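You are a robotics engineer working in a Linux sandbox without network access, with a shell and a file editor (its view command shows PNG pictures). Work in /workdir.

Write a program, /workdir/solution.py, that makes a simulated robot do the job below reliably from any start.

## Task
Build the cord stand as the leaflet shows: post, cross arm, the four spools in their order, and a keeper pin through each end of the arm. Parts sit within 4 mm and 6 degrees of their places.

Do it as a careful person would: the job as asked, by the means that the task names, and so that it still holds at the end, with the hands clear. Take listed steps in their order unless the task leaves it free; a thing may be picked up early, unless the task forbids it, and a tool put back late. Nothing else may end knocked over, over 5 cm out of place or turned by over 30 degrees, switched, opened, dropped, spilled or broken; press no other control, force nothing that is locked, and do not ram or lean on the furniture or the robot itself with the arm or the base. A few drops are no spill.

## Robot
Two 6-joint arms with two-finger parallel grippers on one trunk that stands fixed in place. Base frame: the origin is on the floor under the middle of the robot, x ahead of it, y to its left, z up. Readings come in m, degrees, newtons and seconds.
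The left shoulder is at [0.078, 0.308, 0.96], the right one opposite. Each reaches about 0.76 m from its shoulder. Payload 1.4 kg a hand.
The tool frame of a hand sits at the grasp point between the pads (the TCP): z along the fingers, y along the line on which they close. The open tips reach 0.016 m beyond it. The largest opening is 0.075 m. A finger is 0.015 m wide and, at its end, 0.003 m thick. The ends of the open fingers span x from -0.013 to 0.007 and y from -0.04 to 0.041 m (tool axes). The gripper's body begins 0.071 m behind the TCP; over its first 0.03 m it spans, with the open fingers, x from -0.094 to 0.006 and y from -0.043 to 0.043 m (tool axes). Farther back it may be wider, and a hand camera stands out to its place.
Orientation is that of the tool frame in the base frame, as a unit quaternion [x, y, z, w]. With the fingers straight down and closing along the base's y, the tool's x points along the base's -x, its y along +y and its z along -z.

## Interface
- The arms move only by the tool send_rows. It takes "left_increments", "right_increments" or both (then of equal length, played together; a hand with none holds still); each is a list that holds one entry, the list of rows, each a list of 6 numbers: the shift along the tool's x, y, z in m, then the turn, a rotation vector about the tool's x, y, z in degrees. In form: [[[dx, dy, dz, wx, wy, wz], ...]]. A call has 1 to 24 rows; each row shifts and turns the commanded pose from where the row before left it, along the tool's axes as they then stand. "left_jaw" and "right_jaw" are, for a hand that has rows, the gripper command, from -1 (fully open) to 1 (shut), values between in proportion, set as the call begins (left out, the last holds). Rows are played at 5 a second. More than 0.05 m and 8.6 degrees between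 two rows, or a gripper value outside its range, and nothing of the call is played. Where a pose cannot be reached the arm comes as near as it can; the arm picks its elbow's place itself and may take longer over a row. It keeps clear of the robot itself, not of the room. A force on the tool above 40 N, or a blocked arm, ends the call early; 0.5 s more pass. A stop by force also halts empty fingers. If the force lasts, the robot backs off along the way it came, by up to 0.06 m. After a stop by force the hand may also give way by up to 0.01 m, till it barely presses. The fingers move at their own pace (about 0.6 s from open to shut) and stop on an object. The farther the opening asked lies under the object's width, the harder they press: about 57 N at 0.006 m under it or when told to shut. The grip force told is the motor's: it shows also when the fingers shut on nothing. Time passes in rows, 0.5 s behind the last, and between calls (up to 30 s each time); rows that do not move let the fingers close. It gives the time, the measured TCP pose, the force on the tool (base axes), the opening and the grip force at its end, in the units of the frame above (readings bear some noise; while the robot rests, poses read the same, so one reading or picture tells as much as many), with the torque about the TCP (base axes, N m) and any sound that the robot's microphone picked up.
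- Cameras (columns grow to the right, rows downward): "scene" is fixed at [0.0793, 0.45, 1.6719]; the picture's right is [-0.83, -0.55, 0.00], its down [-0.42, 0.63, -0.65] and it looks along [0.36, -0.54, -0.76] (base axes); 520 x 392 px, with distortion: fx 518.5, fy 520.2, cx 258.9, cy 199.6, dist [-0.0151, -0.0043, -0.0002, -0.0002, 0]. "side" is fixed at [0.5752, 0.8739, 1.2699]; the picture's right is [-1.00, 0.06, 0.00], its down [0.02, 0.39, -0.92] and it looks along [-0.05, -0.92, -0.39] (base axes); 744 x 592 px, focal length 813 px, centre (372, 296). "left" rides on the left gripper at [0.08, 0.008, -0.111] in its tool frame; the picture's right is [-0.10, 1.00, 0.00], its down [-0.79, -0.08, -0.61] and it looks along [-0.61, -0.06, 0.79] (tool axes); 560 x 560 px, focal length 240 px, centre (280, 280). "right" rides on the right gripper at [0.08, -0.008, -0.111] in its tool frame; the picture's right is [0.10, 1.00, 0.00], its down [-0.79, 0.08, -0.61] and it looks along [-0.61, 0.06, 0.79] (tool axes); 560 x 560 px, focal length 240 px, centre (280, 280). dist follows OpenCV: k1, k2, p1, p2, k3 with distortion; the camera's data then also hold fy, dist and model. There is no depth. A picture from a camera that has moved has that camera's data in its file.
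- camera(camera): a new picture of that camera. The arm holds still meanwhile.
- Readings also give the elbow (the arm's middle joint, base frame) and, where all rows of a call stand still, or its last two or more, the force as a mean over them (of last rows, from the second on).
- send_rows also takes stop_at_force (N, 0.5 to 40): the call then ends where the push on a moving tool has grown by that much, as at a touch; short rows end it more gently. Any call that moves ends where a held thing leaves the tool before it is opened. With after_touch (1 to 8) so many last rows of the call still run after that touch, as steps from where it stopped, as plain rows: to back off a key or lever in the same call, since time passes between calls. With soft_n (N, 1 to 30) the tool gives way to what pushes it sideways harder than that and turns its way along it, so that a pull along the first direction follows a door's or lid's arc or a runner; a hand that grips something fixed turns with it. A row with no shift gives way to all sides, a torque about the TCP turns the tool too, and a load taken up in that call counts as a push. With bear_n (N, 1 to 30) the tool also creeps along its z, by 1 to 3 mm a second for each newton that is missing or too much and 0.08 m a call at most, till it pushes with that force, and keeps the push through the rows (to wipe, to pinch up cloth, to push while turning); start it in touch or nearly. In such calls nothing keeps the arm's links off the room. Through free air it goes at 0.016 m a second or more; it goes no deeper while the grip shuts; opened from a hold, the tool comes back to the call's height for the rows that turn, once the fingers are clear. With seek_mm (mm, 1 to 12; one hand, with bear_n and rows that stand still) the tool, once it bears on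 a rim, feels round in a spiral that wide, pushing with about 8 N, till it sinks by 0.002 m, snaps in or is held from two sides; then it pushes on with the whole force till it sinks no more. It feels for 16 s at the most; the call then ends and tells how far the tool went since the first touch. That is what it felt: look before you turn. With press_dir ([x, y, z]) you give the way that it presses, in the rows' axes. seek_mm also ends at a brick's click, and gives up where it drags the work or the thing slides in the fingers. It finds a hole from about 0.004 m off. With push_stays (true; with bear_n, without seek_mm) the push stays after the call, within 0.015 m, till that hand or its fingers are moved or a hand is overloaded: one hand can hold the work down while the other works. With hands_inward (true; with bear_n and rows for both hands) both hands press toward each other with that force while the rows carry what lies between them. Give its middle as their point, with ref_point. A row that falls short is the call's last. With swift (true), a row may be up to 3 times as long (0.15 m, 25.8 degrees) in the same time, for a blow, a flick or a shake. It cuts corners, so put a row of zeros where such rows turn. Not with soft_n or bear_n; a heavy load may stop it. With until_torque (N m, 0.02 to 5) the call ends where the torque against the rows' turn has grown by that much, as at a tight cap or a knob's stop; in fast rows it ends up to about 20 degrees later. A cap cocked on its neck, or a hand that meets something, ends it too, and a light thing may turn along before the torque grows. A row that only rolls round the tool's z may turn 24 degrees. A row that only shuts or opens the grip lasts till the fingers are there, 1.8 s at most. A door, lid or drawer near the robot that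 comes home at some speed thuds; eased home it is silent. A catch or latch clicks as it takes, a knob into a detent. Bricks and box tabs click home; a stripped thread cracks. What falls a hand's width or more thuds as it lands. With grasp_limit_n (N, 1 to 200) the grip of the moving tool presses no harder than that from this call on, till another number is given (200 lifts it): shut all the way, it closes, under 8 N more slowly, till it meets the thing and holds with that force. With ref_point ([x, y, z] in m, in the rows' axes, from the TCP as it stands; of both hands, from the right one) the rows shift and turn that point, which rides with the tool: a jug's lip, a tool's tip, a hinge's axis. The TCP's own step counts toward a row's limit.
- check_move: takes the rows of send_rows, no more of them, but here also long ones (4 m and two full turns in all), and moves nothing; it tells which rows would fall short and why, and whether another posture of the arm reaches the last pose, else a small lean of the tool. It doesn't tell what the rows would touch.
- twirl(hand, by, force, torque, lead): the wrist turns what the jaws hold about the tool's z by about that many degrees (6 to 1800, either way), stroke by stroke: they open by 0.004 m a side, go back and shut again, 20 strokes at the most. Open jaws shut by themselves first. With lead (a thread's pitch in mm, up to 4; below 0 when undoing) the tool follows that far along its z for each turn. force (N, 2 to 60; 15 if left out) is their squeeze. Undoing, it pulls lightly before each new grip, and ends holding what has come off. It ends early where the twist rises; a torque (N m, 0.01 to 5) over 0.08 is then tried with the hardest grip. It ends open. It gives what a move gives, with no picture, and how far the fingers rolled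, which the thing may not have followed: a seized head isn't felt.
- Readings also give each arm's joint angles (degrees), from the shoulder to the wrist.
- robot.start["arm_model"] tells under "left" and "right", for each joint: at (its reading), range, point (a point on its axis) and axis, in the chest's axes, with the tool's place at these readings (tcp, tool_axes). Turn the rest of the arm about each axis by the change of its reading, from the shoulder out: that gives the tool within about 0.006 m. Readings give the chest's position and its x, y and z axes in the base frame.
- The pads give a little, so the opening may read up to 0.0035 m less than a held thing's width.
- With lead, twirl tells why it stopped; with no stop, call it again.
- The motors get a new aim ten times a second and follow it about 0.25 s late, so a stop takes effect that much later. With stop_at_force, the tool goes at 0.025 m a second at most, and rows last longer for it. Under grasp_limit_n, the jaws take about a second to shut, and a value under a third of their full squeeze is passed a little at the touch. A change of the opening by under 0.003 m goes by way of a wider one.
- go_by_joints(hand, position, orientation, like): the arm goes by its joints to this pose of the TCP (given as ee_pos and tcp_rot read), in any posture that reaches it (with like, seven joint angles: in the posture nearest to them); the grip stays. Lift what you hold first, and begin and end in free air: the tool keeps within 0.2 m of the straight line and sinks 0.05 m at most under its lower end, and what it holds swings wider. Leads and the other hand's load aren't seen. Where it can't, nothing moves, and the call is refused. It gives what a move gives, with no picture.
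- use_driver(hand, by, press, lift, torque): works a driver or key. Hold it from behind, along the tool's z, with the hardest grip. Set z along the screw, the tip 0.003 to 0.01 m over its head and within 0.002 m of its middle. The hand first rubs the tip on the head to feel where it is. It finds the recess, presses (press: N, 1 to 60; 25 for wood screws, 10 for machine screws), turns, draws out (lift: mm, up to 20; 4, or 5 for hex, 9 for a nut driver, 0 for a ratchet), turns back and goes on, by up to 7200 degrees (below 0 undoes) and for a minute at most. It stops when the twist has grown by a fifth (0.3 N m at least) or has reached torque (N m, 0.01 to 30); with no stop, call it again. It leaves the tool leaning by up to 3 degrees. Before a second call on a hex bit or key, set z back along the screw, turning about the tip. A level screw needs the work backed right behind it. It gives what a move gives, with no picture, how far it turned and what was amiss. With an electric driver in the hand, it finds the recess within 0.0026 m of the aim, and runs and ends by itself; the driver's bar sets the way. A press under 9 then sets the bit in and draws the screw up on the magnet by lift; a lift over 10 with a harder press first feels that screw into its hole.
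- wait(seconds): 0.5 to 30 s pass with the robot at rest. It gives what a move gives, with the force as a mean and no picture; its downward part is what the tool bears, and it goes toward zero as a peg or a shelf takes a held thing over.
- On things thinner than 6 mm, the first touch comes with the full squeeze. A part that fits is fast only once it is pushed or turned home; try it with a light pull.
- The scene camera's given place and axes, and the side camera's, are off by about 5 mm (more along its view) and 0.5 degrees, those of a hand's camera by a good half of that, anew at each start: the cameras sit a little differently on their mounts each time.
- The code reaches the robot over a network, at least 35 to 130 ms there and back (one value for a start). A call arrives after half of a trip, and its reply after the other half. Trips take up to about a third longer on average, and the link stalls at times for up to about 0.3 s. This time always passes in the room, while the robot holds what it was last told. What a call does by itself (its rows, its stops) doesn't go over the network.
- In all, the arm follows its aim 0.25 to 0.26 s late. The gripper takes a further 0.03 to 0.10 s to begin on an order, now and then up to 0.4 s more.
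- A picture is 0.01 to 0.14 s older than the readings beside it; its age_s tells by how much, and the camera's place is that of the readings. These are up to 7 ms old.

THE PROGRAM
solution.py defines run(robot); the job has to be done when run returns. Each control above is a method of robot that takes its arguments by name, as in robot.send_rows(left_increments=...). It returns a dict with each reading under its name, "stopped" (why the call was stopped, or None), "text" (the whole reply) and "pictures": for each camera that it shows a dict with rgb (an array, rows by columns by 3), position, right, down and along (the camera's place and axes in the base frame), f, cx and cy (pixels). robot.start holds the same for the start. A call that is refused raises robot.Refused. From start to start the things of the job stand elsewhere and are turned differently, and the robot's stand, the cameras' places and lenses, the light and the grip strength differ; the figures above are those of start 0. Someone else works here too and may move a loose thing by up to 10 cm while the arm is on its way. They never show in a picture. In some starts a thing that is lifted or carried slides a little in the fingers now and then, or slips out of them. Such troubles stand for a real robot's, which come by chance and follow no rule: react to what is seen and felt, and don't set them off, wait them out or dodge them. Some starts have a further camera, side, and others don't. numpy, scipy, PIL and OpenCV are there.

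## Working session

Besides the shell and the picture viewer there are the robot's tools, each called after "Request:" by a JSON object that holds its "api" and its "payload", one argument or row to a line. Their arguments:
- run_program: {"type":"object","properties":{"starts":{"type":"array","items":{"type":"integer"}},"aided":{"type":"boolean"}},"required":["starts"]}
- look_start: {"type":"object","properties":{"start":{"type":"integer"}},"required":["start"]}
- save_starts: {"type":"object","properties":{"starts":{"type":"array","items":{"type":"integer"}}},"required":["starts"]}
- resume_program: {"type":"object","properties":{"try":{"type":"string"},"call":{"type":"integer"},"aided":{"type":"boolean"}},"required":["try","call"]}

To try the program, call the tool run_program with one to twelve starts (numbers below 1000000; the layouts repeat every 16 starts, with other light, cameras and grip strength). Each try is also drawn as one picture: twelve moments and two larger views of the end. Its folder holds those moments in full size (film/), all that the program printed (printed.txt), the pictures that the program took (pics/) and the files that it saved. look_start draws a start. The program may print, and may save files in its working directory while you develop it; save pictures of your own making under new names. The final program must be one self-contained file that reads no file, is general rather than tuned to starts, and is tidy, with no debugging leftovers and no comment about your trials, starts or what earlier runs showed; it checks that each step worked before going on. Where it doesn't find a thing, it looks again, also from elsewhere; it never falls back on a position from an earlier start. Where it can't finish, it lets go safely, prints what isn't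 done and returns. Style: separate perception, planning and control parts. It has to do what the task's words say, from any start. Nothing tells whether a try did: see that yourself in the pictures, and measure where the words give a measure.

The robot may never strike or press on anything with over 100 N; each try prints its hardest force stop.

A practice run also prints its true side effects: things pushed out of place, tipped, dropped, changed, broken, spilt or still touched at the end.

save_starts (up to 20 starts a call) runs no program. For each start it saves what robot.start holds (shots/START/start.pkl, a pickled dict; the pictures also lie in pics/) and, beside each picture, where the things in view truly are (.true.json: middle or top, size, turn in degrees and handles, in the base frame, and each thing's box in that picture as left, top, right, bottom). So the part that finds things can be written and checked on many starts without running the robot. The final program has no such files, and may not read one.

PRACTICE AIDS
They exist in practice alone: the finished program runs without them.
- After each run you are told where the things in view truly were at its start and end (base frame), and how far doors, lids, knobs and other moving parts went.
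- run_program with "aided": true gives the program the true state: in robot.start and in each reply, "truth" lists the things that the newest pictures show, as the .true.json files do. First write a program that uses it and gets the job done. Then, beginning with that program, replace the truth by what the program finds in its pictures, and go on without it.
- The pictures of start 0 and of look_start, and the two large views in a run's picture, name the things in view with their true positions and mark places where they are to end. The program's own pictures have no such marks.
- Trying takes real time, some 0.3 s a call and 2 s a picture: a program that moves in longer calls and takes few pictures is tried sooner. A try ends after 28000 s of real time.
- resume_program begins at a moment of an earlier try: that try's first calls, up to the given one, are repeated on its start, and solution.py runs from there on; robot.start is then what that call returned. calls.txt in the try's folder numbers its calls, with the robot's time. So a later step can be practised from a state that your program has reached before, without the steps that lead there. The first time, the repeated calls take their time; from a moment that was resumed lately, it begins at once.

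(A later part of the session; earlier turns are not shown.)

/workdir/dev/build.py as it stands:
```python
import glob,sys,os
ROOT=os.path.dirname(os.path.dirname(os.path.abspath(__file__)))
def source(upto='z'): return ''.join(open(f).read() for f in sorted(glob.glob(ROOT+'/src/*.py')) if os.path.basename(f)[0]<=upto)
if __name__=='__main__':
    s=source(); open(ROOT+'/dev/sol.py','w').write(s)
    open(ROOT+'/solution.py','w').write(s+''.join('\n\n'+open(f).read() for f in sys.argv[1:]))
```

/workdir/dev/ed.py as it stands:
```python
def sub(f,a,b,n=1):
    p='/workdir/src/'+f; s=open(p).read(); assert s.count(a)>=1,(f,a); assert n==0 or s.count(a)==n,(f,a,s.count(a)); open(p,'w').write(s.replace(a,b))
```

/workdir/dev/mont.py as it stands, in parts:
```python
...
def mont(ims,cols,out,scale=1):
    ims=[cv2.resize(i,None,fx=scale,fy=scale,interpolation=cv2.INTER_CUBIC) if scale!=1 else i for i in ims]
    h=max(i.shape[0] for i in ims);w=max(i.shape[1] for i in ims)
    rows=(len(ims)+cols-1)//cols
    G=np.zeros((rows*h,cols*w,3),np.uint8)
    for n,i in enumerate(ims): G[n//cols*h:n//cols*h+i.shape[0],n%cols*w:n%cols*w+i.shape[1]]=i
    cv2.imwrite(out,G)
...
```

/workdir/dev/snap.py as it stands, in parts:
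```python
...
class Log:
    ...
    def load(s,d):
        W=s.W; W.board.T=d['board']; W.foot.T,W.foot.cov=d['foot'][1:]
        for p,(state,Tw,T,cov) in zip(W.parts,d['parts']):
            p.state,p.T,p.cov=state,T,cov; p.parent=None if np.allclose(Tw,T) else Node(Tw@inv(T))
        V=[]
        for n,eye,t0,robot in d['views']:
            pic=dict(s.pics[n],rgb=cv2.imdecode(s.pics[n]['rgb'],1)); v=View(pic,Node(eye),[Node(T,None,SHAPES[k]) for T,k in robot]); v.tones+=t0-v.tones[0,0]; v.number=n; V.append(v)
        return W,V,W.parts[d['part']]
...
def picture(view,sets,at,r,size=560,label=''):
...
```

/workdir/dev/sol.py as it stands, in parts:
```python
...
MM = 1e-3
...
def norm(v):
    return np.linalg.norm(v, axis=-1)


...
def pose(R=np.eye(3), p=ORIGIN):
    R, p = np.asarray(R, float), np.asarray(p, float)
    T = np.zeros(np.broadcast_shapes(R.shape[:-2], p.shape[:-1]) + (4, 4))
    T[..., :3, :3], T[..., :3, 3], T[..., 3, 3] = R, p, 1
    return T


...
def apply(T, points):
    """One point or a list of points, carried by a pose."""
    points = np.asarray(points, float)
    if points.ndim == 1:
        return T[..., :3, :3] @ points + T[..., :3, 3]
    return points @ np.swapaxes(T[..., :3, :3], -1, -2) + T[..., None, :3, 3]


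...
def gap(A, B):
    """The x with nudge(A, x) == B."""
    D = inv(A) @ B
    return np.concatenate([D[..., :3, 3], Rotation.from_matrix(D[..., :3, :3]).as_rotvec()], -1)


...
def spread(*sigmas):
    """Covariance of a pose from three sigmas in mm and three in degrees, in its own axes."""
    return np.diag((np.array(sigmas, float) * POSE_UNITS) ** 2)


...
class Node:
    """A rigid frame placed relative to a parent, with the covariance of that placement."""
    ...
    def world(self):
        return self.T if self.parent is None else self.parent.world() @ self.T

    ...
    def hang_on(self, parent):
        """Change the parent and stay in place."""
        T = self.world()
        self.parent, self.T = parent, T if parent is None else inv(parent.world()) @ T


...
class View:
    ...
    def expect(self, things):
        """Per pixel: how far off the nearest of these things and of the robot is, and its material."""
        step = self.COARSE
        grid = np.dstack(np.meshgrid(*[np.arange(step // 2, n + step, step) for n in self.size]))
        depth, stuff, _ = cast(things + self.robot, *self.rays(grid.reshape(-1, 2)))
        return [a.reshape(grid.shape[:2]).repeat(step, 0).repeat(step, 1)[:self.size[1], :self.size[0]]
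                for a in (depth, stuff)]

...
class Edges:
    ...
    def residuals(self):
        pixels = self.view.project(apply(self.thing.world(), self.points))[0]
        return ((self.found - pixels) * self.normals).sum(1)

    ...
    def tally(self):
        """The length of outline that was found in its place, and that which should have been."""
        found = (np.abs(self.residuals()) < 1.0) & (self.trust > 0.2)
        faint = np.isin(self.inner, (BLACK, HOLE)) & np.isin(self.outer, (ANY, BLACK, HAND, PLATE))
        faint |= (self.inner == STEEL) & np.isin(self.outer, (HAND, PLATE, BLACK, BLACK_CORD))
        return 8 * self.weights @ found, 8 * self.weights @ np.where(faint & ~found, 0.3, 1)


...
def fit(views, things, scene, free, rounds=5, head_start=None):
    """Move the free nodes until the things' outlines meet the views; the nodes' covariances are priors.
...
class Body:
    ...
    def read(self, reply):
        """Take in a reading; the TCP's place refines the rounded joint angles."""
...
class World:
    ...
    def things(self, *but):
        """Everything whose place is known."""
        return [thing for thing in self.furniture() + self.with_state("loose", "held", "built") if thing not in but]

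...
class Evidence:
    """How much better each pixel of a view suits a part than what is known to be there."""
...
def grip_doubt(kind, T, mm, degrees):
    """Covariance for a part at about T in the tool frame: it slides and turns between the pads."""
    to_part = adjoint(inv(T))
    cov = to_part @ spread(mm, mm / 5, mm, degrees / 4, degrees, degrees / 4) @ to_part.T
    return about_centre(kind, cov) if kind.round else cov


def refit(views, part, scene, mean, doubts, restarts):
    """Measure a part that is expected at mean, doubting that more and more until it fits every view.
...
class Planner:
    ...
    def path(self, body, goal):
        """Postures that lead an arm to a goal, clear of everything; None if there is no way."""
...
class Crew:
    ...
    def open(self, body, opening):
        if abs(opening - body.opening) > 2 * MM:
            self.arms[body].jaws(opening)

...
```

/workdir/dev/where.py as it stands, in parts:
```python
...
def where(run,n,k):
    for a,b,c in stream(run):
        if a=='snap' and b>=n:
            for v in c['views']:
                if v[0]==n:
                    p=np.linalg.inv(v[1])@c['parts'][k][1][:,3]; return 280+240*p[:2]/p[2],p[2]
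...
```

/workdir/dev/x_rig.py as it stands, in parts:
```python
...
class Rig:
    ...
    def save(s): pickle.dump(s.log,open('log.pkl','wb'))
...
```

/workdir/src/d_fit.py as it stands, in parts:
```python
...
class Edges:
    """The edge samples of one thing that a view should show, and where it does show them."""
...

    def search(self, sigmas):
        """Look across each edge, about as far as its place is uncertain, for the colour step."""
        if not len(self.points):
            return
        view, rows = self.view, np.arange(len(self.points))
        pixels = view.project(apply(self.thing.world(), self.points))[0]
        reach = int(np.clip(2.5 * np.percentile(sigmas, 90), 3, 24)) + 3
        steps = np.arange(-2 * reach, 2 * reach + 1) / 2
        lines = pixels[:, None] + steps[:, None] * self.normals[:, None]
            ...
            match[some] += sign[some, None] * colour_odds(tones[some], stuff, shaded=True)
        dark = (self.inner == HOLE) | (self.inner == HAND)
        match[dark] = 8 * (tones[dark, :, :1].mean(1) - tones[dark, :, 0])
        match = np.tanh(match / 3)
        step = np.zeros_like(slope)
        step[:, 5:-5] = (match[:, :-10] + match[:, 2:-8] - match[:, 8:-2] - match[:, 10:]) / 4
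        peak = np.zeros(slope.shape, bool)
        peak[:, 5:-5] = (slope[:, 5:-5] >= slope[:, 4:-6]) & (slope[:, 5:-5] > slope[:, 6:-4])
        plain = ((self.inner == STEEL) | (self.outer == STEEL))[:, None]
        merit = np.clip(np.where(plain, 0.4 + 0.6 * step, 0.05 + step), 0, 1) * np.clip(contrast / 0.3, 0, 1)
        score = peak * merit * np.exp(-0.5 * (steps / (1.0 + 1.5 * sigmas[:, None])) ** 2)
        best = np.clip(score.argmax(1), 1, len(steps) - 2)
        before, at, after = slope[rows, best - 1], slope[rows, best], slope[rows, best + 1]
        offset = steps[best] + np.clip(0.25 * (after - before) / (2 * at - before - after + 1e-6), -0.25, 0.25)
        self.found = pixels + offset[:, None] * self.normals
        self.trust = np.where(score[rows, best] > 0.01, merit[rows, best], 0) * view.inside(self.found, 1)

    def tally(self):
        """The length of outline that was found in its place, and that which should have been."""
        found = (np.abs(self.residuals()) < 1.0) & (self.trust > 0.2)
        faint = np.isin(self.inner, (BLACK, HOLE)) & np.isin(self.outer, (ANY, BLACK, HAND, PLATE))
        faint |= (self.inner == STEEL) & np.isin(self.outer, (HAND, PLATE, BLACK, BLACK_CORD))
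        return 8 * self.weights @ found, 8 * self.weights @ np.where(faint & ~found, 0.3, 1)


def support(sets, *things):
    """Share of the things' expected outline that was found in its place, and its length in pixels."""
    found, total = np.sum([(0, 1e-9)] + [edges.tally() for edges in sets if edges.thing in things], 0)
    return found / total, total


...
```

View /workdir/v/ov_a.png

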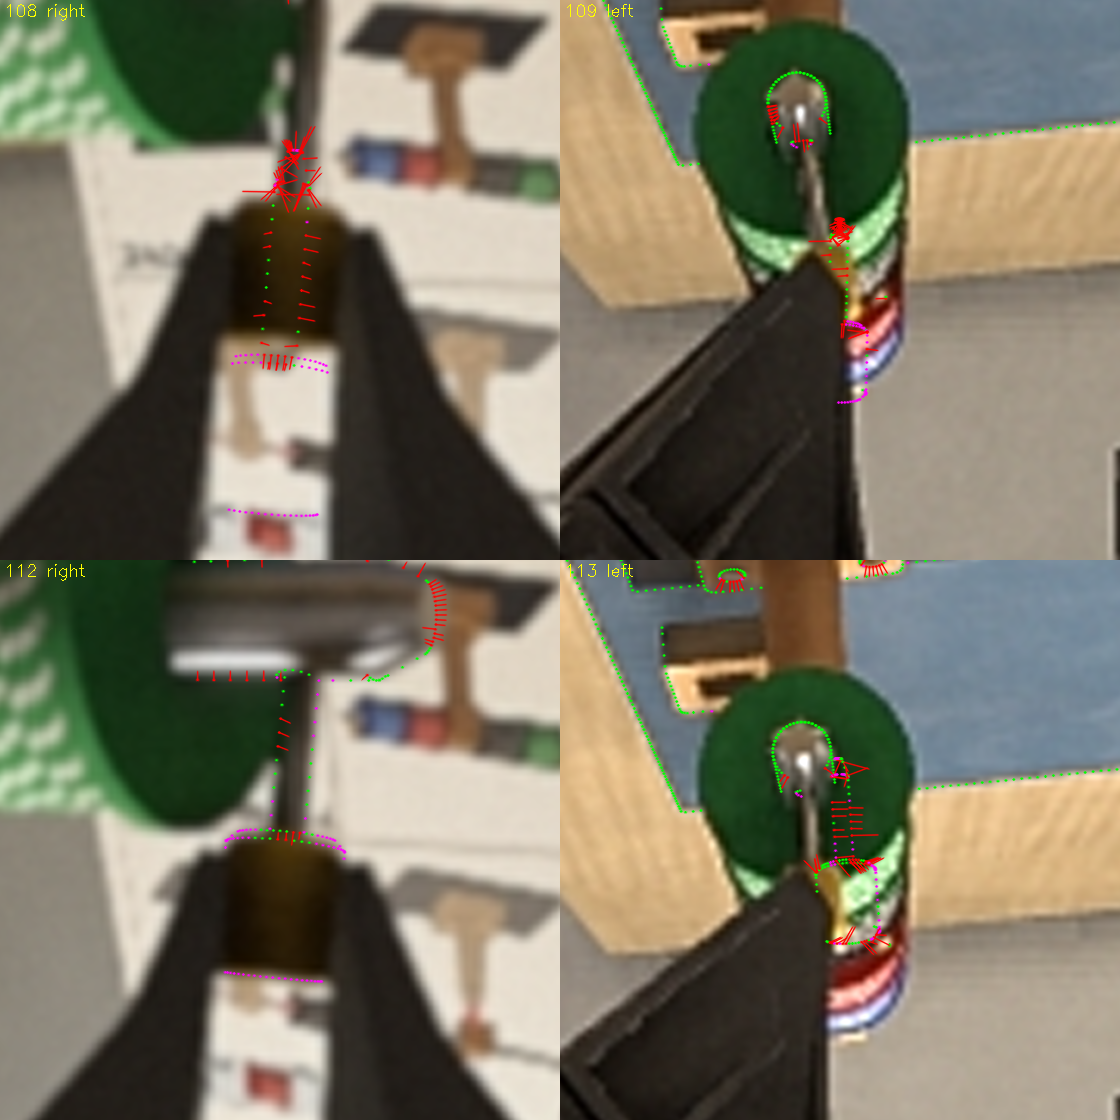

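```bash
cd /workdir; python dev/build.py dev/tail.py; cat > dev/t_pin.py <<'E'
from snap import *
import sol,pickle,os,glob
def cases(kind='pin'):
    for d in sorted(glob.glob('/workdir/runs/01[459]*')):
        L=Log(os.path.basename(d))
        for s in L.snaps:
            p=L.W.parts[s['part']]
            if kind in p.name and s['parts'][s['part']][0]=='held' and len(s['views'])==2: yield d[-11:],L,s
def setup(L,s):
    W,V,p=L.load(s); own=V[0]; tool=Node(own.robot[-1].T,cov=spread(1,1,1,.15,.15,.15))
    own.eye.hang_on(tool); p.hang_on(tool); return W,V,p,tool
if __name__=='__main__':
    tones=[]; R=[]
    for name,L,s in cases():
        W,V,p,tool=setup(L,s); T,cov=p.T,p.cov; T0=tool.T; out=[]
        for free in ([p],[p,tool]):
            p.T,p.cov,tool.T=T,cov+grip_doubt(p.kind,T,.6,1.5),T0
            sets,_=fit(V,[p],W.things(),free,4); out+=[e.tally() for e in sets]
        for e in sets:
            h=e.inner==YELLOW
        v=V[0]; ev=Evidence(v,W.things(p)); pts=apply(p.world(),p.shape.skin[p.shape.skin_stuff==YELLOW])
        v0=V[0]; d,st=v0.expect(W.things()); m=cv2.erode((st==YELLOW).astype(np.uint8),np.ones((3,3)))>0
        m&=d<.2
        t=np.median(v0.tones[m],0) if m.any() else np.full(3,np.nan); tones.append(v0.tones[m][::5])
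        R.append([a/(b+1e-9) for a,b in out])
        print(name,s['n'],' '.join(f'{a:4.0f}/{b:3.0f}' for a,b in out),gap(T0,tool.T)[:3]/MM,t)
    print(np.mean(R,0)); np.save('/workdir/v/yellow.npy',np.vstack(tones))
E
cd dev; time python t_pin.py > ../v/t_pin.txt; awk 'NR%3==0' ../v/t_pin.txt; tail -1 ../v/t_pin.txt
```

```text
014_start55 114   48/100   63/ 71   57/101   64/ 71 [-0.12 -0.1  -0.02] [ 3.32  0.21 -0.75]
014_start55 126   96/178   58/ 83  101/178   64/ 83 [0.08 0.02 0.38] [ 4.1   0.2  -0.76]
014_start60 96  104/157   27/ 72  105/158   25/ 73 [ 0.01 -0.   -0.05] [ 4.41  0.2  -1.01]
014_start60 102   92/139   58/ 67   93/139   57/ 66 [-0.    0.01 -0.03] [ 4.33  0.19 -0.96]
014_start60 116   61/ 94   66/ 86   61/ 95   65/ 85 [ 0.1   0.06 -0.06] [ 3.77  0.14 -0.88]
014_start60 122    9/ 35   40/ 62    8/ 35   40/ 62 [-0.01  0.01  0.13] [ 3.3   0.13 -0.68]
014_start61 98   96/104   87/ 95   98/106   90/ 95 [0.24 0.29 0.06] [ 5.29  0.06 -0.47]
014_start61 112   98/106   98/107   96/104   97/107 [-0.03 -0.05 -0.15] [ 5.28  0.03 -0.52]
014_start61 118  104/109   85/ 93  101/107   85/ 93 [-0.02 -0.09 -0.  ] [ 5.26 -0.   -0.52]
014_start68 94   78/104   13/ 16   81/106   13/ 16 [ 0.17 -0.06 -0.15] [ 4.38  0.21 -1.1 ]
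014_start68 105   84/137   35/ 95   85/140   44/ 93 [ 0.23  0.09 -0.66] [ 3.77  0.15 -0.83]
014_start68 111   20/ 36   46/ 60   19/ 36   49/ 60 [-0.03 -0.01 -0.06] [ 3.45  0.09 -0.75]
014_start74 95   87/131   75/ 92   88/131   71/ 93 [ 0.01 -0.01  0.28] [ 4.09  0.18 -0.81]
014_start74 115   95/131   75/ 82   94/131   74/ 83 [ 0.16 -0.05 -0.19] [ 3.53  0.17 -0.7 ]
014_start78 83   95/145   76/ 85   94/145   76/ 85 [-0.04  0.   -0.16] [ 3.39  0.18 -0.84]
014_start78 97  113/116  107/124  112/117  112/124 [ 0.26 -0.33  0.29] [ 5.32  0.03 -0.51]
015_start49 88  108/136   43/ 58  103/134   43/ 57 [-0.39 -0.07  0.38] [ 3.75  0.18 -0.84]
015_start49 98   84/147   72/ 95   84/147   72/ 95 [0.05 0.03 0.07] [ 3.79  0.15 -0.89]
015_start51 90  109/149   42/ 53  107/147   42/ 53 [-0.06 -0.03 -0.04] [ 3.73  0.19 -0.92]
015_start51 96  105/140   40/ 52  104/139   41/ 52 [-0.08 -0.03  0.01] [ 3.75  0.2  -0.95]
015_start51 106   55/124   71/ 90   55/125   76/ 90 [0.25 0.17 0.25] [ 3.78  0.11 -0.96]
015_start53 97   74/ 89   45/ 68   75/ 90   47/ 69 [0.21 0.08 0.12] [ 4.64  0.16 -0.94]
015_start53 107   31/135   44/ 72   31/135   44/ 71 [-0.04  0.08  0.14] [ 3.68  0.23 -0.76]
015_start53 113   35/112   46/ 58   35/112   48/ 58 [ 0.18 -0.18 -0.26] [ 3.56  0.22 -0.78]
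015_start53 119   45/134   60/ 68   48/134   59/ 67 [-0.07 -0.15 -0.23] [ 3.55  0.22 -0.8 ]
015_start53 125   59/143   65/ 72   58/142   64/ 73 [-0.19  0.03  0.03] [ 3.57  0.22 -0.86]
015_start56 85   81/106   11/ 25   81/106   10/ 25 [ 0.22  0.03 -0.22] [ 3.91  0.17 -0.77]
015_start56 91    0/ 19    0/  0    0/ 19    0/  0 [0. 0. 0.] [ 3.86  0.16 -0.76]
015_start56 105  123/126   80/ 96  122/125   86/ 96 [ 0.16 -0.25  0.02] [ 5.27  0.03 -0.64]
015_start57 90   77/ 93   34/ 43   77/ 91   35/ 43 [ 0.1  -0.02 -0.1 ] [ 4.47  0.18 -1.04]
015_start57 96    4/ 21   13/ 19    4/ 21   13/ 21 [ 0.08 -0.01 -0.14] [ 4.32  0.17 -0.98]
015_start57 106  101/115   67/ 86  101/116   67/ 86 [ 0.1  -0.04 -0.36] [ 4.15  0.11 -0.93]
015_start59 88   93/149   32/ 57   93/150   31/ 57 [-0.18 -0.01  0.09] [ 3.61  0.2  -0.88]
015_start59 94   68/102   10/ 26   68/102   10/ 25 [-0.18  0.01  0.18] [ 3.61  0.2  -0.91]
015_start59 104   64/108    3/  3   66/108    2/  3 [ 0.01 -0.01 -0.01] [ 3.91  0.2  -0.91]
015_start63 106  114/118  105/123  113/114  108/124 [-0.08 -0.07 -0.25] [ 5.25 -0.03 -0.47]
015_start63 121  113/115   95/127  107/110   92/127 [-0.18  0.11 -0.08] [ 5.21  0.01 -0.65]
015_start66 92   96/136   29/ 51   94/136   26/ 51 [-0.13  0.    0.14] [ 3.8   0.2  -0.81]
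015_start66 103   74/132   28/ 46   74/132   29/ 46 [-0.08  0.02  0.18] [ 4.15  0.23 -0.95]
015_start66 109   86/129   10/ 15   86/129   10/ 15 [-0.05  0.02  0.04] [ 4.18  0.21 -0.94]
015_start66 115   99/133   20/ 23   99/133   20/ 23 [ 0.06 -0.07  0.03] [ 4.16  0.22 -0.94]
019_start64 63  103/121  109/123  102/122  111/122 [ 0.08  0.08 -0.07] [ 4.91  0.15 -0.9 ]
019_start64 73  121/177   81/119  122/177   78/120 [-0.11 -0.04 -0.15] [ 3.69  0.21 -0.94]
019_start64 79   74/136   51/ 90   73/136   45/ 91 [ 0.06  0.05 -0.13] [ 3.7   0.15 -0.91]
019_start64 85   61/119   54/ 95   63/119   55/ 93 [ 0.01  0.01 -0.23] [ 3.7   0.16 -0.89]
019_start64 91   65/121   55/ 97   65/119   52/ 91 [-0.12 -0.05 -0.02] [ 3.69  0.15 -0.9 ]
019_start64 97   54/121   56/ 93   52/119   56/ 87 [-0.07 -0.05  0.01] [ 3.69  0.16 -0.87]
019_start64 103   66/120   58/103   62/117   56/102 [-0.13 -0.06 -0.07] [ 3.72  0.19 -0.84]
019_start64 109   62/126   58/ 98   59/122   56/ 97 [-0.07 -0.02 -0.17] [ 3.72  0.16 -0.85]
019_start64 115   56/150   53/ 93   58/150   53/ 96 [ 0.01 -0.    0.12] [ 3.71  0.15 -0.88]
019_start64 121   51/129   29/ 52   53/129   28/ 51 [-0.05 -0.02  0.06] [ 3.57  0.2  -0.77]
019_start64 127   90/172   49/ 71   90/172   48/ 67 [-0.3  -0.1   0.07] [ 3.64  0.26 -0.78]
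019_start64 133   90/174   54/ 80   90/172   55/ 79 [-0.3  -0.07  0.13] [ 3.62  0.25 -0.78]
019_start64 139   90/174   58/ 79   89/172   56/ 79 [-0.17 -0.04  0.04] [ 3.66  0.25 -0.81]
019_start64 145  107/172   53/ 89  108/171   45/ 87 [-0.04 -0.02 -0.14] [ 3.94  0.22 -0.81]
019_start64 151   66/125   14/ 52   66/123   14/ 51 [-0.06 -0.04 -0.35] [ 3.97  0.18 -0.8 ]
[0.63 0.69 0.63 0.69]
real	0m42.014s
user	1m9.555s
sys	0m0.961s
```

```bash
cd /workdir/dev; cat > t_pin2.py <<'E'
from t_pin import *
import collections
C=[(n,L,s) for n,L,s in cases()][::2]
tab=collections.defaultdict(lambda:np.zeros(3)); ims=[]
for k,(name,L,s) in enumerate(C):
    W,V,p,tool=setup(L,s); p.cov=p.cov+grip_doubt(p.kind,p.T,.6,1.5)
    sets,_=fit(V,[p],W.things(),[p],4)
    for vi,e in enumerate(sets):
        r=e.residuals()
        for i,o,w,t,x in zip(e.inner,e.outer,e.weights,e.trust,r):
            tab[vi,int(i),int(o) if o in (ANY,HAND,BOARD,TABLE,YELLOW,STEEL) else 99][0 if t>.2 and abs(x)<1 else 1 if t>.2 else 2]+=8*w/len(C)
    f,t=sets[0].tally()
    if f<.6*t and t>90 and len(ims)<12 and k%2==0: ims.append(picture(V[0],sets,apply(p.world(),(0,0,-.01)),42,370,f'{name} {f:.0f}/{t:.0f}'))
print('ANY,HAND,BOARD,TABLE,YELLOW,STEEL',ANY,HAND,BOARD,TABLE,YELLOW,STEEL)
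for k in sorted(tab): print(k,tab[k])
mont(ims,4,'/workdir/v/ov.png')
E
python t_pin2.py
```

```text
ANY,HAND,BOARD,TABLE,YELLOW,STEEL 0 8 2 1 7 5
(0, 5, 0) [13.39  4.06  4.46]
(0, 5, 1) [5.18 2.03 0.77]
(0, 5, 2) [0.08 0.09 0.  ]
(0, 5, 7) [3.56 0.5  0.  ]
(0, 5, 8) [0.86 0.14 0.  ]
(0, 5, 99) [11.73  2.13  0.03]
(0, 7, 0) [ 9.95  3.16 19.28]
(0, 7, 1) [3.58 0.25 0.  ]
(0, 7, 2) [1.64 0.1  0.  ]
(0, 7, 5) [8.1  1.83 0.  ]
(0, 7, 8) [12.05  2.97  1.24]
(0, 7, 99) [8.98 1.49 0.16]
(1, 5, 0) [3.32 1.29 0.22]
(1, 5, 1) [11.07  1.75  0.72]
(1, 5, 2) [1.69 0.25 0.08]
(1, 5, 99) [11.87  1.81  0.09]
(1, 7, 0) [0.3  0.1  1.53]
(1, 7, 1) [12.73  2.05  2.05]
(1, 7, 2) [0.49 0.41 0.97]
(1, 7, 5) [3.19 1.11 0.22]
(1, 7, 8) [4.24 0.79 1.68]
(1, 7, 99) [3.2  2.35 1.18]
```

View /workdir/v/ov.png

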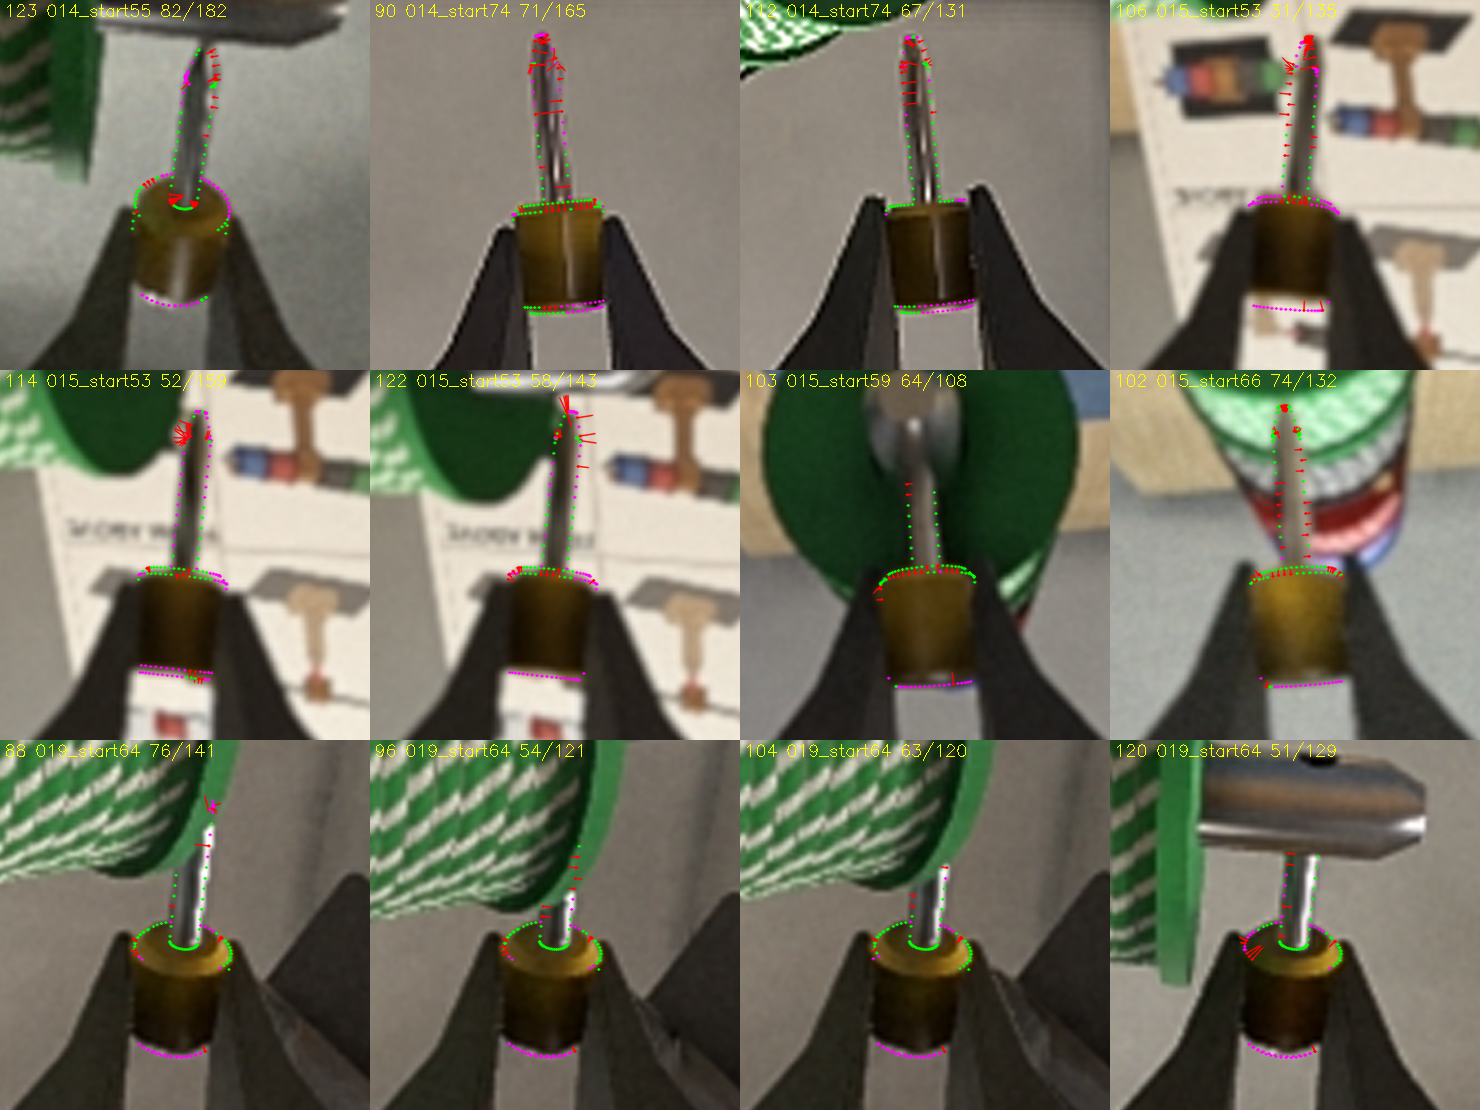

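```bash
cd /workdir/dev; cat > t_pin3.py <<'E'
from t_pin import *
import inspect,textwrap
src=textwrap.dedent(open('/workdir/src/d_fit.py').read().split('    def search(self, sigmas):')[1].split('    def tally')[0].join(['    def search(self, sigmas):','']))
old='''plain = ((self.inner == STEEL) | (self.outer == STEEL))[:, None]'''
variants={'old':old,
 'yellow':'plain = ((self.inner == STEEL) | (self.outer == STEEL) | (self.inner == YELLOW))[:, None]',
 'yellowANY':'plain = ((self.inner == STEEL) | (self.outer == STEEL) | (self.inner == YELLOW) & (self.outer == ANY))[:, None]',
 'both':'''plain = ((self.inner == STEEL) | (self.outer == STEEL) | (self.inner == YELLOW) & (self.outer == ANY))[:, None]
    step = np.where(plain & (self.outer == ANY)[:, None], np.maximum(step, 0), step)'''}
C=[(n,L,s) for n,L,s in cases()]
rng=np.random.default_rng(0); res={k:[] for k in variants}
F={}
for k,new in variants.items():
    ns={}; exec(src.replace(old,new),sol.__dict__,ns); F[k]=ns['search']
for name,L,s in C:
    W,V,p,tool=setup(L,s); T,cov=p.T,p.cov
    a=rng.uniform(0,6.28); off=pose(p=4*MM*np.array([np.cos(a),0,np.sin(a)]))
    for k in variants:
        Edges.search=F[k]; row=[]
        for T0,d in ((T,(.6,1.5)),(off@T,(.3,.7))):
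            p.T,p.cov=T0,cov+grip_doubt(p.kind,T,*d)
            sets,_=fit(V,[p],W.things(),[p],4); row.append(support(sets,p)[0]); row.append(norm(apply(p.T,(0,0,-.03))-apply(T,(0,0,-.03)))/MM)
        p.T,p.cov=off@T,cov; sh=refit(V,p,W.things(),p.T,[cov+grip_doubt(p.kind,T,*by) for by in ((0.3, 0.7), (2.5, 5), (6, 12))],10) or 0
        row+=[sh,norm(apply(p.T,(0,0,-.03))-apply(T,(0,0,-.03)))/MM]
        res[k].append(row)
for k,R in res.items():
    R=np.array(R); print(k,'true share',np.percentile(R[:,0],[2,10,50]),'moved',np.percentile(R[:,1],[50,90]),'| wrong share',np.percentile(R[R[:,3]>2.5,2],[50,90,98]),'| recovered',(R[:,5]<1.5).mean(),'falsely ok',((R[:,5]>2.5)&(R[:,4]>=.5)).mean())
E
time python t_pin3.py
```

```text
old true share [0.38 0.47 0.66] moved [0.23 0.92] | wrong share [0.34 0.52 0.67] | recovered 0.7023809523809523 falsely ok 0.08333333333333333
yellow true share [0.55 0.65 0.77] moved [0.25 0.94] | wrong share [0.42 0.63 0.74] | recovered 0.7559523809523809 falsely ok 0.14285714285714285
yellowANY true share [0.53 0.61 0.75] moved [0.26 0.89] | wrong share [0.38 0.6  0.69] | recovered 0.7380952380952381 falsely ok 0.11904761904761904
both true share [0.55 0.65 0.79] moved [0.26 0.88] | wrong share [0.4  0.62 0.7 ] | recovered 0.7619047619047619 falsely ok 0.10714285714285714
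real	3m59.059s
user	4m0.526s
sys	0m0.852s
```

```bash
cd /workdir/dev; python - <<'E'
from ed import sub
sub('d_fit.py','''        plain = ((self.inner == STEEL) | (self.outer == STEEL))[:, None]
        merit = np.clip(np.where(plain, 0.4 + 0.6 * step, 0.05 + step), 0, 1) * np.clip(contrast / 0.3, 0, 1)
''','''        # Bare metal mirrors its surroundings, so there a plain contrast counts too.
        inner, outer = self.inner[:, None], self.outer[:, None]
        merit = np.where((inner == STEEL) | (outer == STEEL), 0.4 + 0.6 * step, 0.05 + step)
        merit = np.where(np.isin(inner, (STEEL, YELLOW)) & (outer == ANY), 0.4 + 0.6 * np.maximum(step, 0), merit)
        merit = np.clip(merit, 0, 1) * np.clip(contrast / 0.3, 0, 1)
''')
E
cd ..; python dev/build.py dev/tail.py; tail -2 solution.py
```

```text
    if w[0] == 'TROUBLE' and _S.get('troubles', 0) < 4 and _S.get('lasttrouble') != str(w[1]):
        _S['troubles'] = _S.get('troubles', 0) + 1; _S['lasttrouble'] = str(w[1]); dump_job('t')
```

Request:
{"api": "run_program", "payload": {
  "starts": [54,80,81,82,83,84,85,86,87,88,89,90]
}}

```text
start 54: the program ran to its end; ended at 840 s after 433 calls; force stops 0; side effects: none; picture: runs/020_start54/film.png
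truly, at the start (base frame, m): stand post middle [0.35, -0.175, 0.811], turned -90.0 degrees; cross arm middle [0.564, -0.26, 0.765], turned -136.0 degrees; black cord spool middle [0.558, 0.099, 0.768], turned -6.0 degrees; red cord spool middle [0.259, 0.012, 0.764], turned 146.0 degrees; green cord spool middle [0.322, 0.169, 0.773], turned -66.0 degrees; blue cord spool middle [0.641, 0.184, 0.764], turned -60.0 degrees; keeper pin middle [0.389, -0.209, 0.755], turned 136.0 degrees; keeper pin middle [0.315, -0.279, 0.755], turned -141.0 degrees; stand foot middle [0.385, -0.025, 0.767], turned -90.0 degrees; blue work board middle [0.425, -0.025, 0.756], turned -90.0 degrees
truly, at the end (base frame, m): stand post middle [0.385, -0.025, 0.819], turned -89.0 degrees; cross arm middle [0.385, -0.025, 0.881], turned -91.0 degrees; black cord spool middle [0.385, 0.012, 0.887], turned -91.0 degrees; red cord spool middle [0.385, -0.062, 0.887], turned -91.0 degrees; green cord spool middle [0.386, 0.053, 0.887], turned -91.0 degrees; blue cord spool middle [0.384, -0.102, 0.887], turned -91.0 degrees; keeper pin middle [0.386, 0.086, 0.891], turned -12.0 degrees; keeper pin middle [0.384, -0.135, 0.891], turned 167.0 degrees
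The cord stand is built.

start 80: the program ran to its end; ended at 718 s after 360 calls; force stops 0; side effects: none; picture: runs/020_start80/film.png
truly, at the start (base frame, m): stand post middle [0.45, -0.225, 0.811], turned -90.0 degrees; cross arm middle [0.635, -0.197, 0.768], turned -179.0 degrees; black cord spool middle [0.591, 0.049, 0.773], turned 60.0 degrees; red cord spool middle [0.393, 0.108, 0.768], turned 19.0 degrees; green cord spool middle [0.694, -0.068, 0.764], turned -98.0 degrees; blue cord spool middle [0.505, 0.204, 0.773], turned -49.0 degrees; keeper pin middle [0.504, -0.272, 0.756], turned 132.0 degrees; keeper pin middle [0.512, -0.405, 0.756], turned 158.0 degrees; stand foot middle [0.485, -0.075, 0.767], turned -90.0 degrees; blue work board middle [0.525, -0.075, 0.756], turned -90.0 degrees
truly, at the end (base frame, m): stand post middle [0.485, -0.075, 0.819], turned -90.0 degrees; cross arm middle [0.486, -0.075, 0.881], turned -90.0 degrees; black cord spool middle [0.486, -0.038, 0.887], turned 90.0 degrees; red cord spool middle [0.486, -0.112, 0.887], turned -90.0 degrees; green cord spool middle [0.486, 0.004, 0.887], turned 90.0 degrees; blue cord spool middle [0.485, -0.152, 0.887], turned -90.0 degrees; keeper pin middle [0.486, 0.037, 0.891], turned 81.0 degrees; keeper pin middle [0.485, -0.185, 0.891], turned 160.0 degrees
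The cord stand is built.

start 81: the program ran to its end; ended at 710 s after 353 calls; force stops 0; side effects: none; picture: runs/020_start81/film.png
truly, at the start (base frame, m): stand post middle [0.4, -0.175, 0.811], turned -90.0 degrees; cross arm middle [0.527, -0.272, 0.768], turned -85.0 degrees; black cord spool middle [0.328, -0.045, 0.764], turned 109.0 degrees; red cord spool middle [0.309, 0.096, 0.764], turned -125.0 degrees; green cord spool middle [0.572, 0.036, 0.773], turned -27.0 degrees; blue cord spool middle [0.345, 0.257, 0.769], turned 22.0 degrees; keeper pin middle [0.423, -0.221, 0.756], turned 45.0 degrees; keeper pin middle [0.319, -0.268, 0.759], turned 45.0 degrees; stand foot middle [0.435, -0.025, 0.767], turned -90.0 degrees; blue work board middle [0.475, -0.025, 0.756], turned -90.0 degrees
truly, at the end (base frame, m): stand post middle [0.435, -0.025, 0.819], turned -90.0 degrees; cross arm middle [0.436, -0.025, 0.881], turned -90.0 degrees; black cord spool middle [0.436, 0.012, 0.887], turned 90.0 degrees; red cord spool middle [0.436, -0.062, 0.887], turned -90.0 degrees; green cord spool middle [0.436, 0.054, 0.887], turned -90.0 degrees; blue cord spool middle [0.436, -0.103, 0.887], turned -90.0 degrees; keeper pin middle [0.436, 0.086, 0.891], turned 160.0 degrees; keeper pin middle [0.436, -0.136, 0.891], turned 71.0 degrees
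The cord stand is built.

start 82: the program ran to its end; ended at 606 s after 318 calls; force stops 0; side effects: none; picture: runs/020_start82/film.png
truly, at the start (base frame, m): stand post middle [0.4, -0.125, 0.811], turned -90.0 degrees; cross arm middle [0.311, -0.123, 0.759], turned 100.0 degrees; black cord spool middle [0.392, 0.332, 0.774], turned 139.0 degrees; red cord spool middle [0.311, 0.187, 0.764], turned -2.0 degrees; green cord spool middle [0.59, 0.294, 0.773], turned -86.0 degrees; blue cord spool middle [0.305, 0.109, 0.764], turned 158.0 degrees; keeper pin middle [0.329, 0.048, 0.759], turned 105.0 degrees; keeper pin middle [0.329, -0.322, 0.759], turned 54.0 degrees; stand foot middle [0.435, 0.025, 0.767], turned -90.0 degrees; blue work board middle [0.475, 0.025, 0.756], turned -90.0 degrees
truly, at the end (base frame, m): stand post middle [0.435, 0.025, 0.819], turned -90.0 degrees; cross arm middle [0.435, 0.025, 0.881], turned 90.0 degrees; black cord spool middle [0.435, 0.062, 0.887], turned 90.0 degrees; red cord spool middle [0.435, -0.012, 0.887], turned 90.0 degrees; green cord spool middle [0.435, 0.103, 0.887], turned -90.0 degrees; blue cord spool middle [0.436, -0.052, 0.887], turned 90.0 degrees; keeper pin middle [0.436, -0.086, 0.891], turned 124.0 degrees; keeper pin middle [0.435, 0.136, 0.891], turned 27.0 degrees
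The cord stand is built.

start 83: the program ran to its end; ended at 661 s after 345 calls; force stops 0; side effects: none; picture: runs/020_start83/film.png
truly, at the start (base frame, m): stand post middle [0.35, -0.125, 0.811], turned -90.0 degrees; cross arm middle [0.534, -0.097, 0.768], turned 101.0 degrees; black cord spool middle [0.559, 0.362, 0.768], turned -139.0 degrees; red cord spool middle [0.597, 0.22, 0.764], turned 25.0 degrees; green cord spool middle [0.248, -0.017, 0.764], turned -83.0 degrees; blue cord spool middle [0.576, 0.082, 0.764], turned 129.0 degrees; keeper pin middle [0.432, -0.173, 0.756], turned -12.0 degrees; keeper pin middle [0.304, -0.341, 0.759], turned -171.0 degrees; stand foot middle [0.385, 0.025, 0.767], turned -90.0 degrees; blue work board middle [0.425, 0.025, 0.756], turned -90.0 degrees
truly, at the end (base frame, m): stand post middle [0.385, 0.025, 0.819], turned -90.0 degrees; cross arm middle [0.385, 0.025, 0.881], turned 90.0 degrees; black cord spool middle [0.385, 0.062, 0.887], turned 90.0 degrees; red cord spool middle [0.386, -0.012, 0.887], turned -90.0 degrees; green cord spool middle [0.385, 0.103, 0.887], turned -90.0 degrees; blue cord spool middle [0.386, -0.052, 0.887], turned 90.0 degrees; keeper pin middle [0.385, 0.135, 0.891], turned 153.0 degrees; keeper pin middle [0.386, -0.085, 0.891], turned -13.0 degrees
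truly, parts that move: brown mailer front wall turns from 90 (shut) to 0 (open) degrees: 0 at the start, 0 to 0 on the way, 0 at the end; brown mailer left front ear turns from 90 (shut) to 0 (open) degrees: -0 at the start, -0 to -0 on the way, -0 at the end
The cord stand is built.

start 84: the program ran to its end; ended at 722 s after 350 calls; force stops 0; side effects: none; picture: runs/020_start84/film.png
truly, at the start (base frame, m): stand post middle [0.35, -0.125, 0.811], turned -90.0 degrees; cross arm middle [0.555, -0.085, 0.766], turned 57.0 degrees; black cord spool middle [0.283, 0.312, 0.768], turned 161.0 degrees; red cord spool middle [0.517, 0.071, 0.773], turned 83.0 degrees; green cord spool middle [0.257, 0.236, 0.764], turned 117.0 degrees; blue cord spool middle [0.368, 0.17, 0.773], turned -162.0 degrees; keeper pin middle [0.438, -0.083, 0.755], turned -76.0 degrees; keeper pin middle [0.253, -0.266, 0.759], turned -71.0 degrees; stand foot middle [0.385, 0.025, 0.767], turned -90.0 degrees; blue work board middle [0.425, 0.025, 0.756], turned -90.0 degrees
truly, at the end (base frame, m): stand post middle [0.385, 0.025, 0.819], turned -90.0 degrees; cross arm middle [0.385, 0.025, 0.881], turned 91.0 degrees; black cord spool middle [0.385, 0.062, 0.887], turned 90.0 degrees; red cord spool middle [0.386, -0.012, 0.887], turned 91.0 degrees; green cord spool middle [0.384, 0.102, 0.887], turned 90.0 degrees; blue cord spool middle [0.386, -0.053, 0.887], turned -89.0 degrees; keeper pin middle [0.384, 0.136, 0.891], turned -178.0 degrees; keeper pin middle [0.386, -0.085, 0.891], turned -67.0 degrees
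The cord stand is built.

start 85: the program ran to its end; ended at 698 s after 348 calls; force stops 0; side effects: none; picture: runs/020_start85/film.png
truly, at the start (base frame, m): stand post middle [0.4, -0.275, 0.811], turned -90.0 degrees; cross arm middle [0.615, -0.153, 0.764], turned -49.0 degrees; black cord spool middle [0.607, 0.156, 0.768], turned -142.0 degrees; red cord spool middle [0.371, 0.019, 0.773], turned -158.0 degrees; green cord spool middle [0.319, -0.053, 0.764], turned -1.0 degrees; blue cord spool middle [0.365, 0.229, 0.768], turned 119.0 degrees; keeper pin middle [0.415, -0.239, 0.756], turned 112.0 degrees; keeper pin middle [0.341, -0.381, 0.759], turned -29.0 degrees; stand foot middle [0.435, -0.125, 0.767], turned -90.0 degrees; blue work board middle [0.475, -0.125, 0.756], turned -90.0 degrees
truly, at the end (base frame, m): stand post middle [0.435, -0.125, 0.819], turned -90.0 degrees; cross arm middle [0.436, -0.125, 0.881], turned -89.0 degrees; black cord spool middle [0.435, -0.088, 0.887], turned 91.0 degrees; red cord spool middle [0.436, -0.162, 0.887], turned -89.0 degrees; green cord spool middle [0.435, -0.048, 0.887], turned 91.0 degrees; blue cord spool middle [0.436, -0.203, 0.887], turned 90.0 degrees; keeper pin middle [0.435, -0.013, 0.891], turned 174.0 degrees; keeper pin middle [0.437, -0.235, 0.891], turned -164.0 degrees
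The cord stand is built.

start 86: the program ran to its end; ended at 713 s after 369 calls; force stops 0; side effects: none; picture: runs/020_start86/film.png
truly, at the start (base frame, m): stand post middle [0.35, -0.175, 0.811], turned -90.0 degrees; cross arm middle [0.564, -0.26, 0.765], turned -136.0 degrees; black cord spool middle [0.558, 0.098, 0.768], turned -6.0 degrees; red cord spool middle [0.259, 0.012, 0.764], turned 146.0 degrees; green cord spool middle [0.322, 0.169, 0.773], turned -66.0 degrees; blue cord spool middle [0.641, 0.184, 0.764], turned -60.0 degrees; keeper pin middle [0.389, -0.209, 0.755], turned 136.0 degrees; keeper pin middle [0.315, -0.279, 0.755], turned -141.0 degrees; stand foot middle [0.385, -0.025, 0.767], turned -90.0 degrees; blue work board middle [0.425, -0.025, 0.756], turned -90.0 degrees
truly, at the end (base frame, m): stand post middle [0.385, -0.025, 0.819], turned -90.0 degrees; cross arm middle [0.385, -0.025, 0.881], turned -90.0 degrees; black cord spool middle [0.385, 0.012, 0.887], turned -90.0 degrees; red cord spool middle [0.385, -0.062, 0.887], turned -90.0 degrees; green cord spool middle [0.386, 0.053, 0.887], turned -90.0 degrees; blue cord spool middle [0.385, -0.102, 0.887], turned -90.0 degrees; keeper pin middle [0.386, 0.086, 0.891], turned -1.0 degrees; keeper pin middle [0.385, -0.135, 0.891], turned -171.0 degrees
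The cord stand is built.

start 87: the program ran to its end; ended at 711 s after 355 calls; force stops 0; side effects: none; picture: runs/020_start87/film.png
truly, at the start (base frame, m): stand post middle [0.45, -0.125, 0.811], turned -90.0 degrees; cross arm middle [0.662, -0.11, 0.764], turned -99.0 degrees; black cord spool middle [0.456, 0.467, 0.765], turned -143.0 degrees; red cord spool middle [0.498, 0.27, 0.773], turned 38.0 degrees; green cord spool middle [0.363, 0.132, 0.764], turned 131.0 degrees; blue cord spool middle [0.487, 0.189, 0.773], turned 58.0 degrees; keeper pin middle [0.542, -0.231, 0.755], turned -168.0 degrees; keeper pin middle [0.454, -0.287, 0.755], turned 60.0 degrees; stand foot middle [0.485, 0.025, 0.767], turned -90.0 degrees; blue work board middle [0.525, 0.025, 0.756], turned -90.0 degrees
truly, at the end (base frame, m): stand post middle [0.485, 0.025, 0.819], turned -90.0 degrees; cross arm middle [0.486, 0.025, 0.881], turned -90.0 degrees; black cord spool middle [0.486, 0.062, 0.887], turned 90.0 degrees; red cord spool middle [0.486, -0.012, 0.887], turned -90.0 degrees; green cord spool middle [0.486, 0.102, 0.887], turned 90.0 degrees; blue cord spool middle [0.486, -0.052, 0.887], turned -90.0 degrees; keeper pin middle [0.485, -0.086, 0.891], turned 169.0 degrees; keeper pin middle [0.486, 0.136, 0.891], turned 124.0 degrees
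The cord stand is built.

start 88: the program ran to its end; ended at 695 s after 348 calls; force stops 0; side effects: none; picture: runs/020_start88/film.png
truly, at the start (base frame, m): stand post middle [0.35, -0.125, 0.811], turned -90.0 degrees; cross arm middle [0.612, -0.085, 0.759], turned 94.0 degrees; black cord spool middle [0.38, 0.155, 0.773], turned -102.0 degrees; red cord spool middle [0.542, 0.403, 0.764], turned -116.0 degrees; green cord spool middle [0.327, 0.233, 0.773], turned -117.0 degrees; blue cord spool middle [0.599, 0.11, 0.764], turned -38.0 degrees; keeper pin middle [0.404, -0.215, 0.756], turned -164.0 degrees; keeper pin middle [0.263, -0.272, 0.759], turned -76.0 degrees; stand foot middle [0.385, 0.025, 0.767], turned -90.0 degrees; blue work board middle [0.425, 0.025, 0.756], turned -90.0 degrees
truly, at the end (base frame, m): stand post middle [0.385, 0.025, 0.819], turned -90.0 degrees; cross arm middle [0.386, 0.025, 0.881], turned 90.0 degrees; black cord spool middle [0.386, 0.062, 0.887], turned -90.0 degrees; red cord spool middle [0.385, -0.012, 0.887], turned 90.0 degrees; green cord spool middle [0.386, 0.102, 0.887], turned 91.0 degrees; blue cord spool middle [0.385, -0.052, 0.887], turned -90.0 degrees; keeper pin middle [0.386, 0.136, 0.891], turned -9.0 degrees; keeper pin middle [0.386, -0.087, 0.891], turned -85.0 degrees
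The cord stand is built.

start 89: the program ran to its end; ended at 828 s after 409 calls; force stops 0; side effects: none; picture: runs/020_start89/film.png
truly, at the start (base frame, m): stand post middle [0.35, -0.075, 0.811], turned -90.0 degrees; cross arm middle [0.486, -0.221, 0.768], turned -116.0 degrees; black cord spool middle [0.354, 0.456, 0.76], turned -69.0 degrees; red cord spool middle [0.506, 0.387, 0.773], turned -23.0 degrees; green cord spool middle [0.401, 0.256, 0.774], turned 114.0 degrees; blue cord spool middle [0.583, 0.213, 0.764], turned -147.0 degrees; keeper pin middle [0.35, -0.15, 0.769], turned -90.0 degrees; keeper pin middle [0.3, -0.187, 0.759], turned 101.0 degrees; stand foot middle [0.385, 0.075, 0.767], turned -90.0 degrees; blue work board middle [0.425, 0.075, 0.756], turned -90.0 degrees
truly, at the end (base frame, m): stand post middle [0.385, 0.075, 0.819], turned -90.0 degrees; cross arm middle [0.385, 0.075, 0.881], turned -90.0 degrees; black cord spool middle [0.385, 0.112, 0.887], turned 90.0 degrees; red cord spool middle [0.385, 0.038, 0.887], turned -90.0 degrees; green cord spool middle [0.385, 0.152, 0.887], turned 90.0 degrees; blue cord spool middle [0.385, -0.002, 0.887], turned 90.0 degrees; keeper pin middle [0.385, 0.186, 0.891], turned -110.0 degrees; keeper pin middle [0.386, -0.036, 0.891], turned -151.0 degrees
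truly, parts that move: brown mailer left front ear turns from 90 (shut) to 0 (open) degrees: -0 at the start, -0 to -0 on the way, -0 at the end; brown mailer right front ear turns from 90 (shut) to 0 (open) degrees: -0 at the start, -0 to -0 on the way, -0 at the end
The cord stand is built.

start 90: the program ran to its end; ended at 931 s after 415 calls; force stops 0; side effects: none; picture: runs/020_start90/film.png
truly, at the start (base frame, m): stand post middle [0.45, -0.075, 0.811], turned -90.0 degrees; cross arm middle [0.621, -0.049, 0.768], turned 111.0 degrees; black cord spool middle [0.367, 0.053, 0.764], turned 113.0 degrees; red cord spool middle [0.612, 0.297, 0.773], turned 110.0 degrees; green cord spool middle [0.544, 0.406, 0.771], turned -80.0 degrees; blue cord spool middle [0.687, 0.197, 0.76], turned -109.0 degrees; keeper pin middle [0.468, -0.109, 0.755], turned 107.0 degrees; keeper pin middle [0.577, -0.233, 0.755], turned 125.0 degrees; stand foot middle [0.485, 0.075, 0.767], turned -90.0 degrees; blue work board middle [0.525, 0.075, 0.756], turned -90.0 degrees
truly, at the end (base frame, m): stand post middle [0.485, 0.075, 0.819], turned -90.0 degrees; cross arm middle [0.485, 0.076, 0.881], turned 90.0 degrees; black cord spool middle [0.485, 0.113, 0.887], turned 90.0 degrees; red cord spool middle [0.485, 0.038, 0.887], turned 90.0 degrees; green cord spool middle [0.485, 0.153, 0.887], turned -90.0 degrees; blue cord spool middle [0.486, -0.002, 0.887], turned 90.0 degrees; keeper pin middle [0.485, 0.186, 0.891], turned 29.0 degrees; keeper pin middle [0.486, -0.036, 0.891], turned 52.0 degrees
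truly, parts that move: brown mailer left front ear turns from 90 (shut) to 0 (open) degrees: -0 at the start, -0 to -0 on the way, -0 at the end; brown mailer right front ear turns from 90 (shut) to 0 (open) degrees: -0 at the start, -0 to -0 on the way, -0 at the end
The cord stand is built.
```

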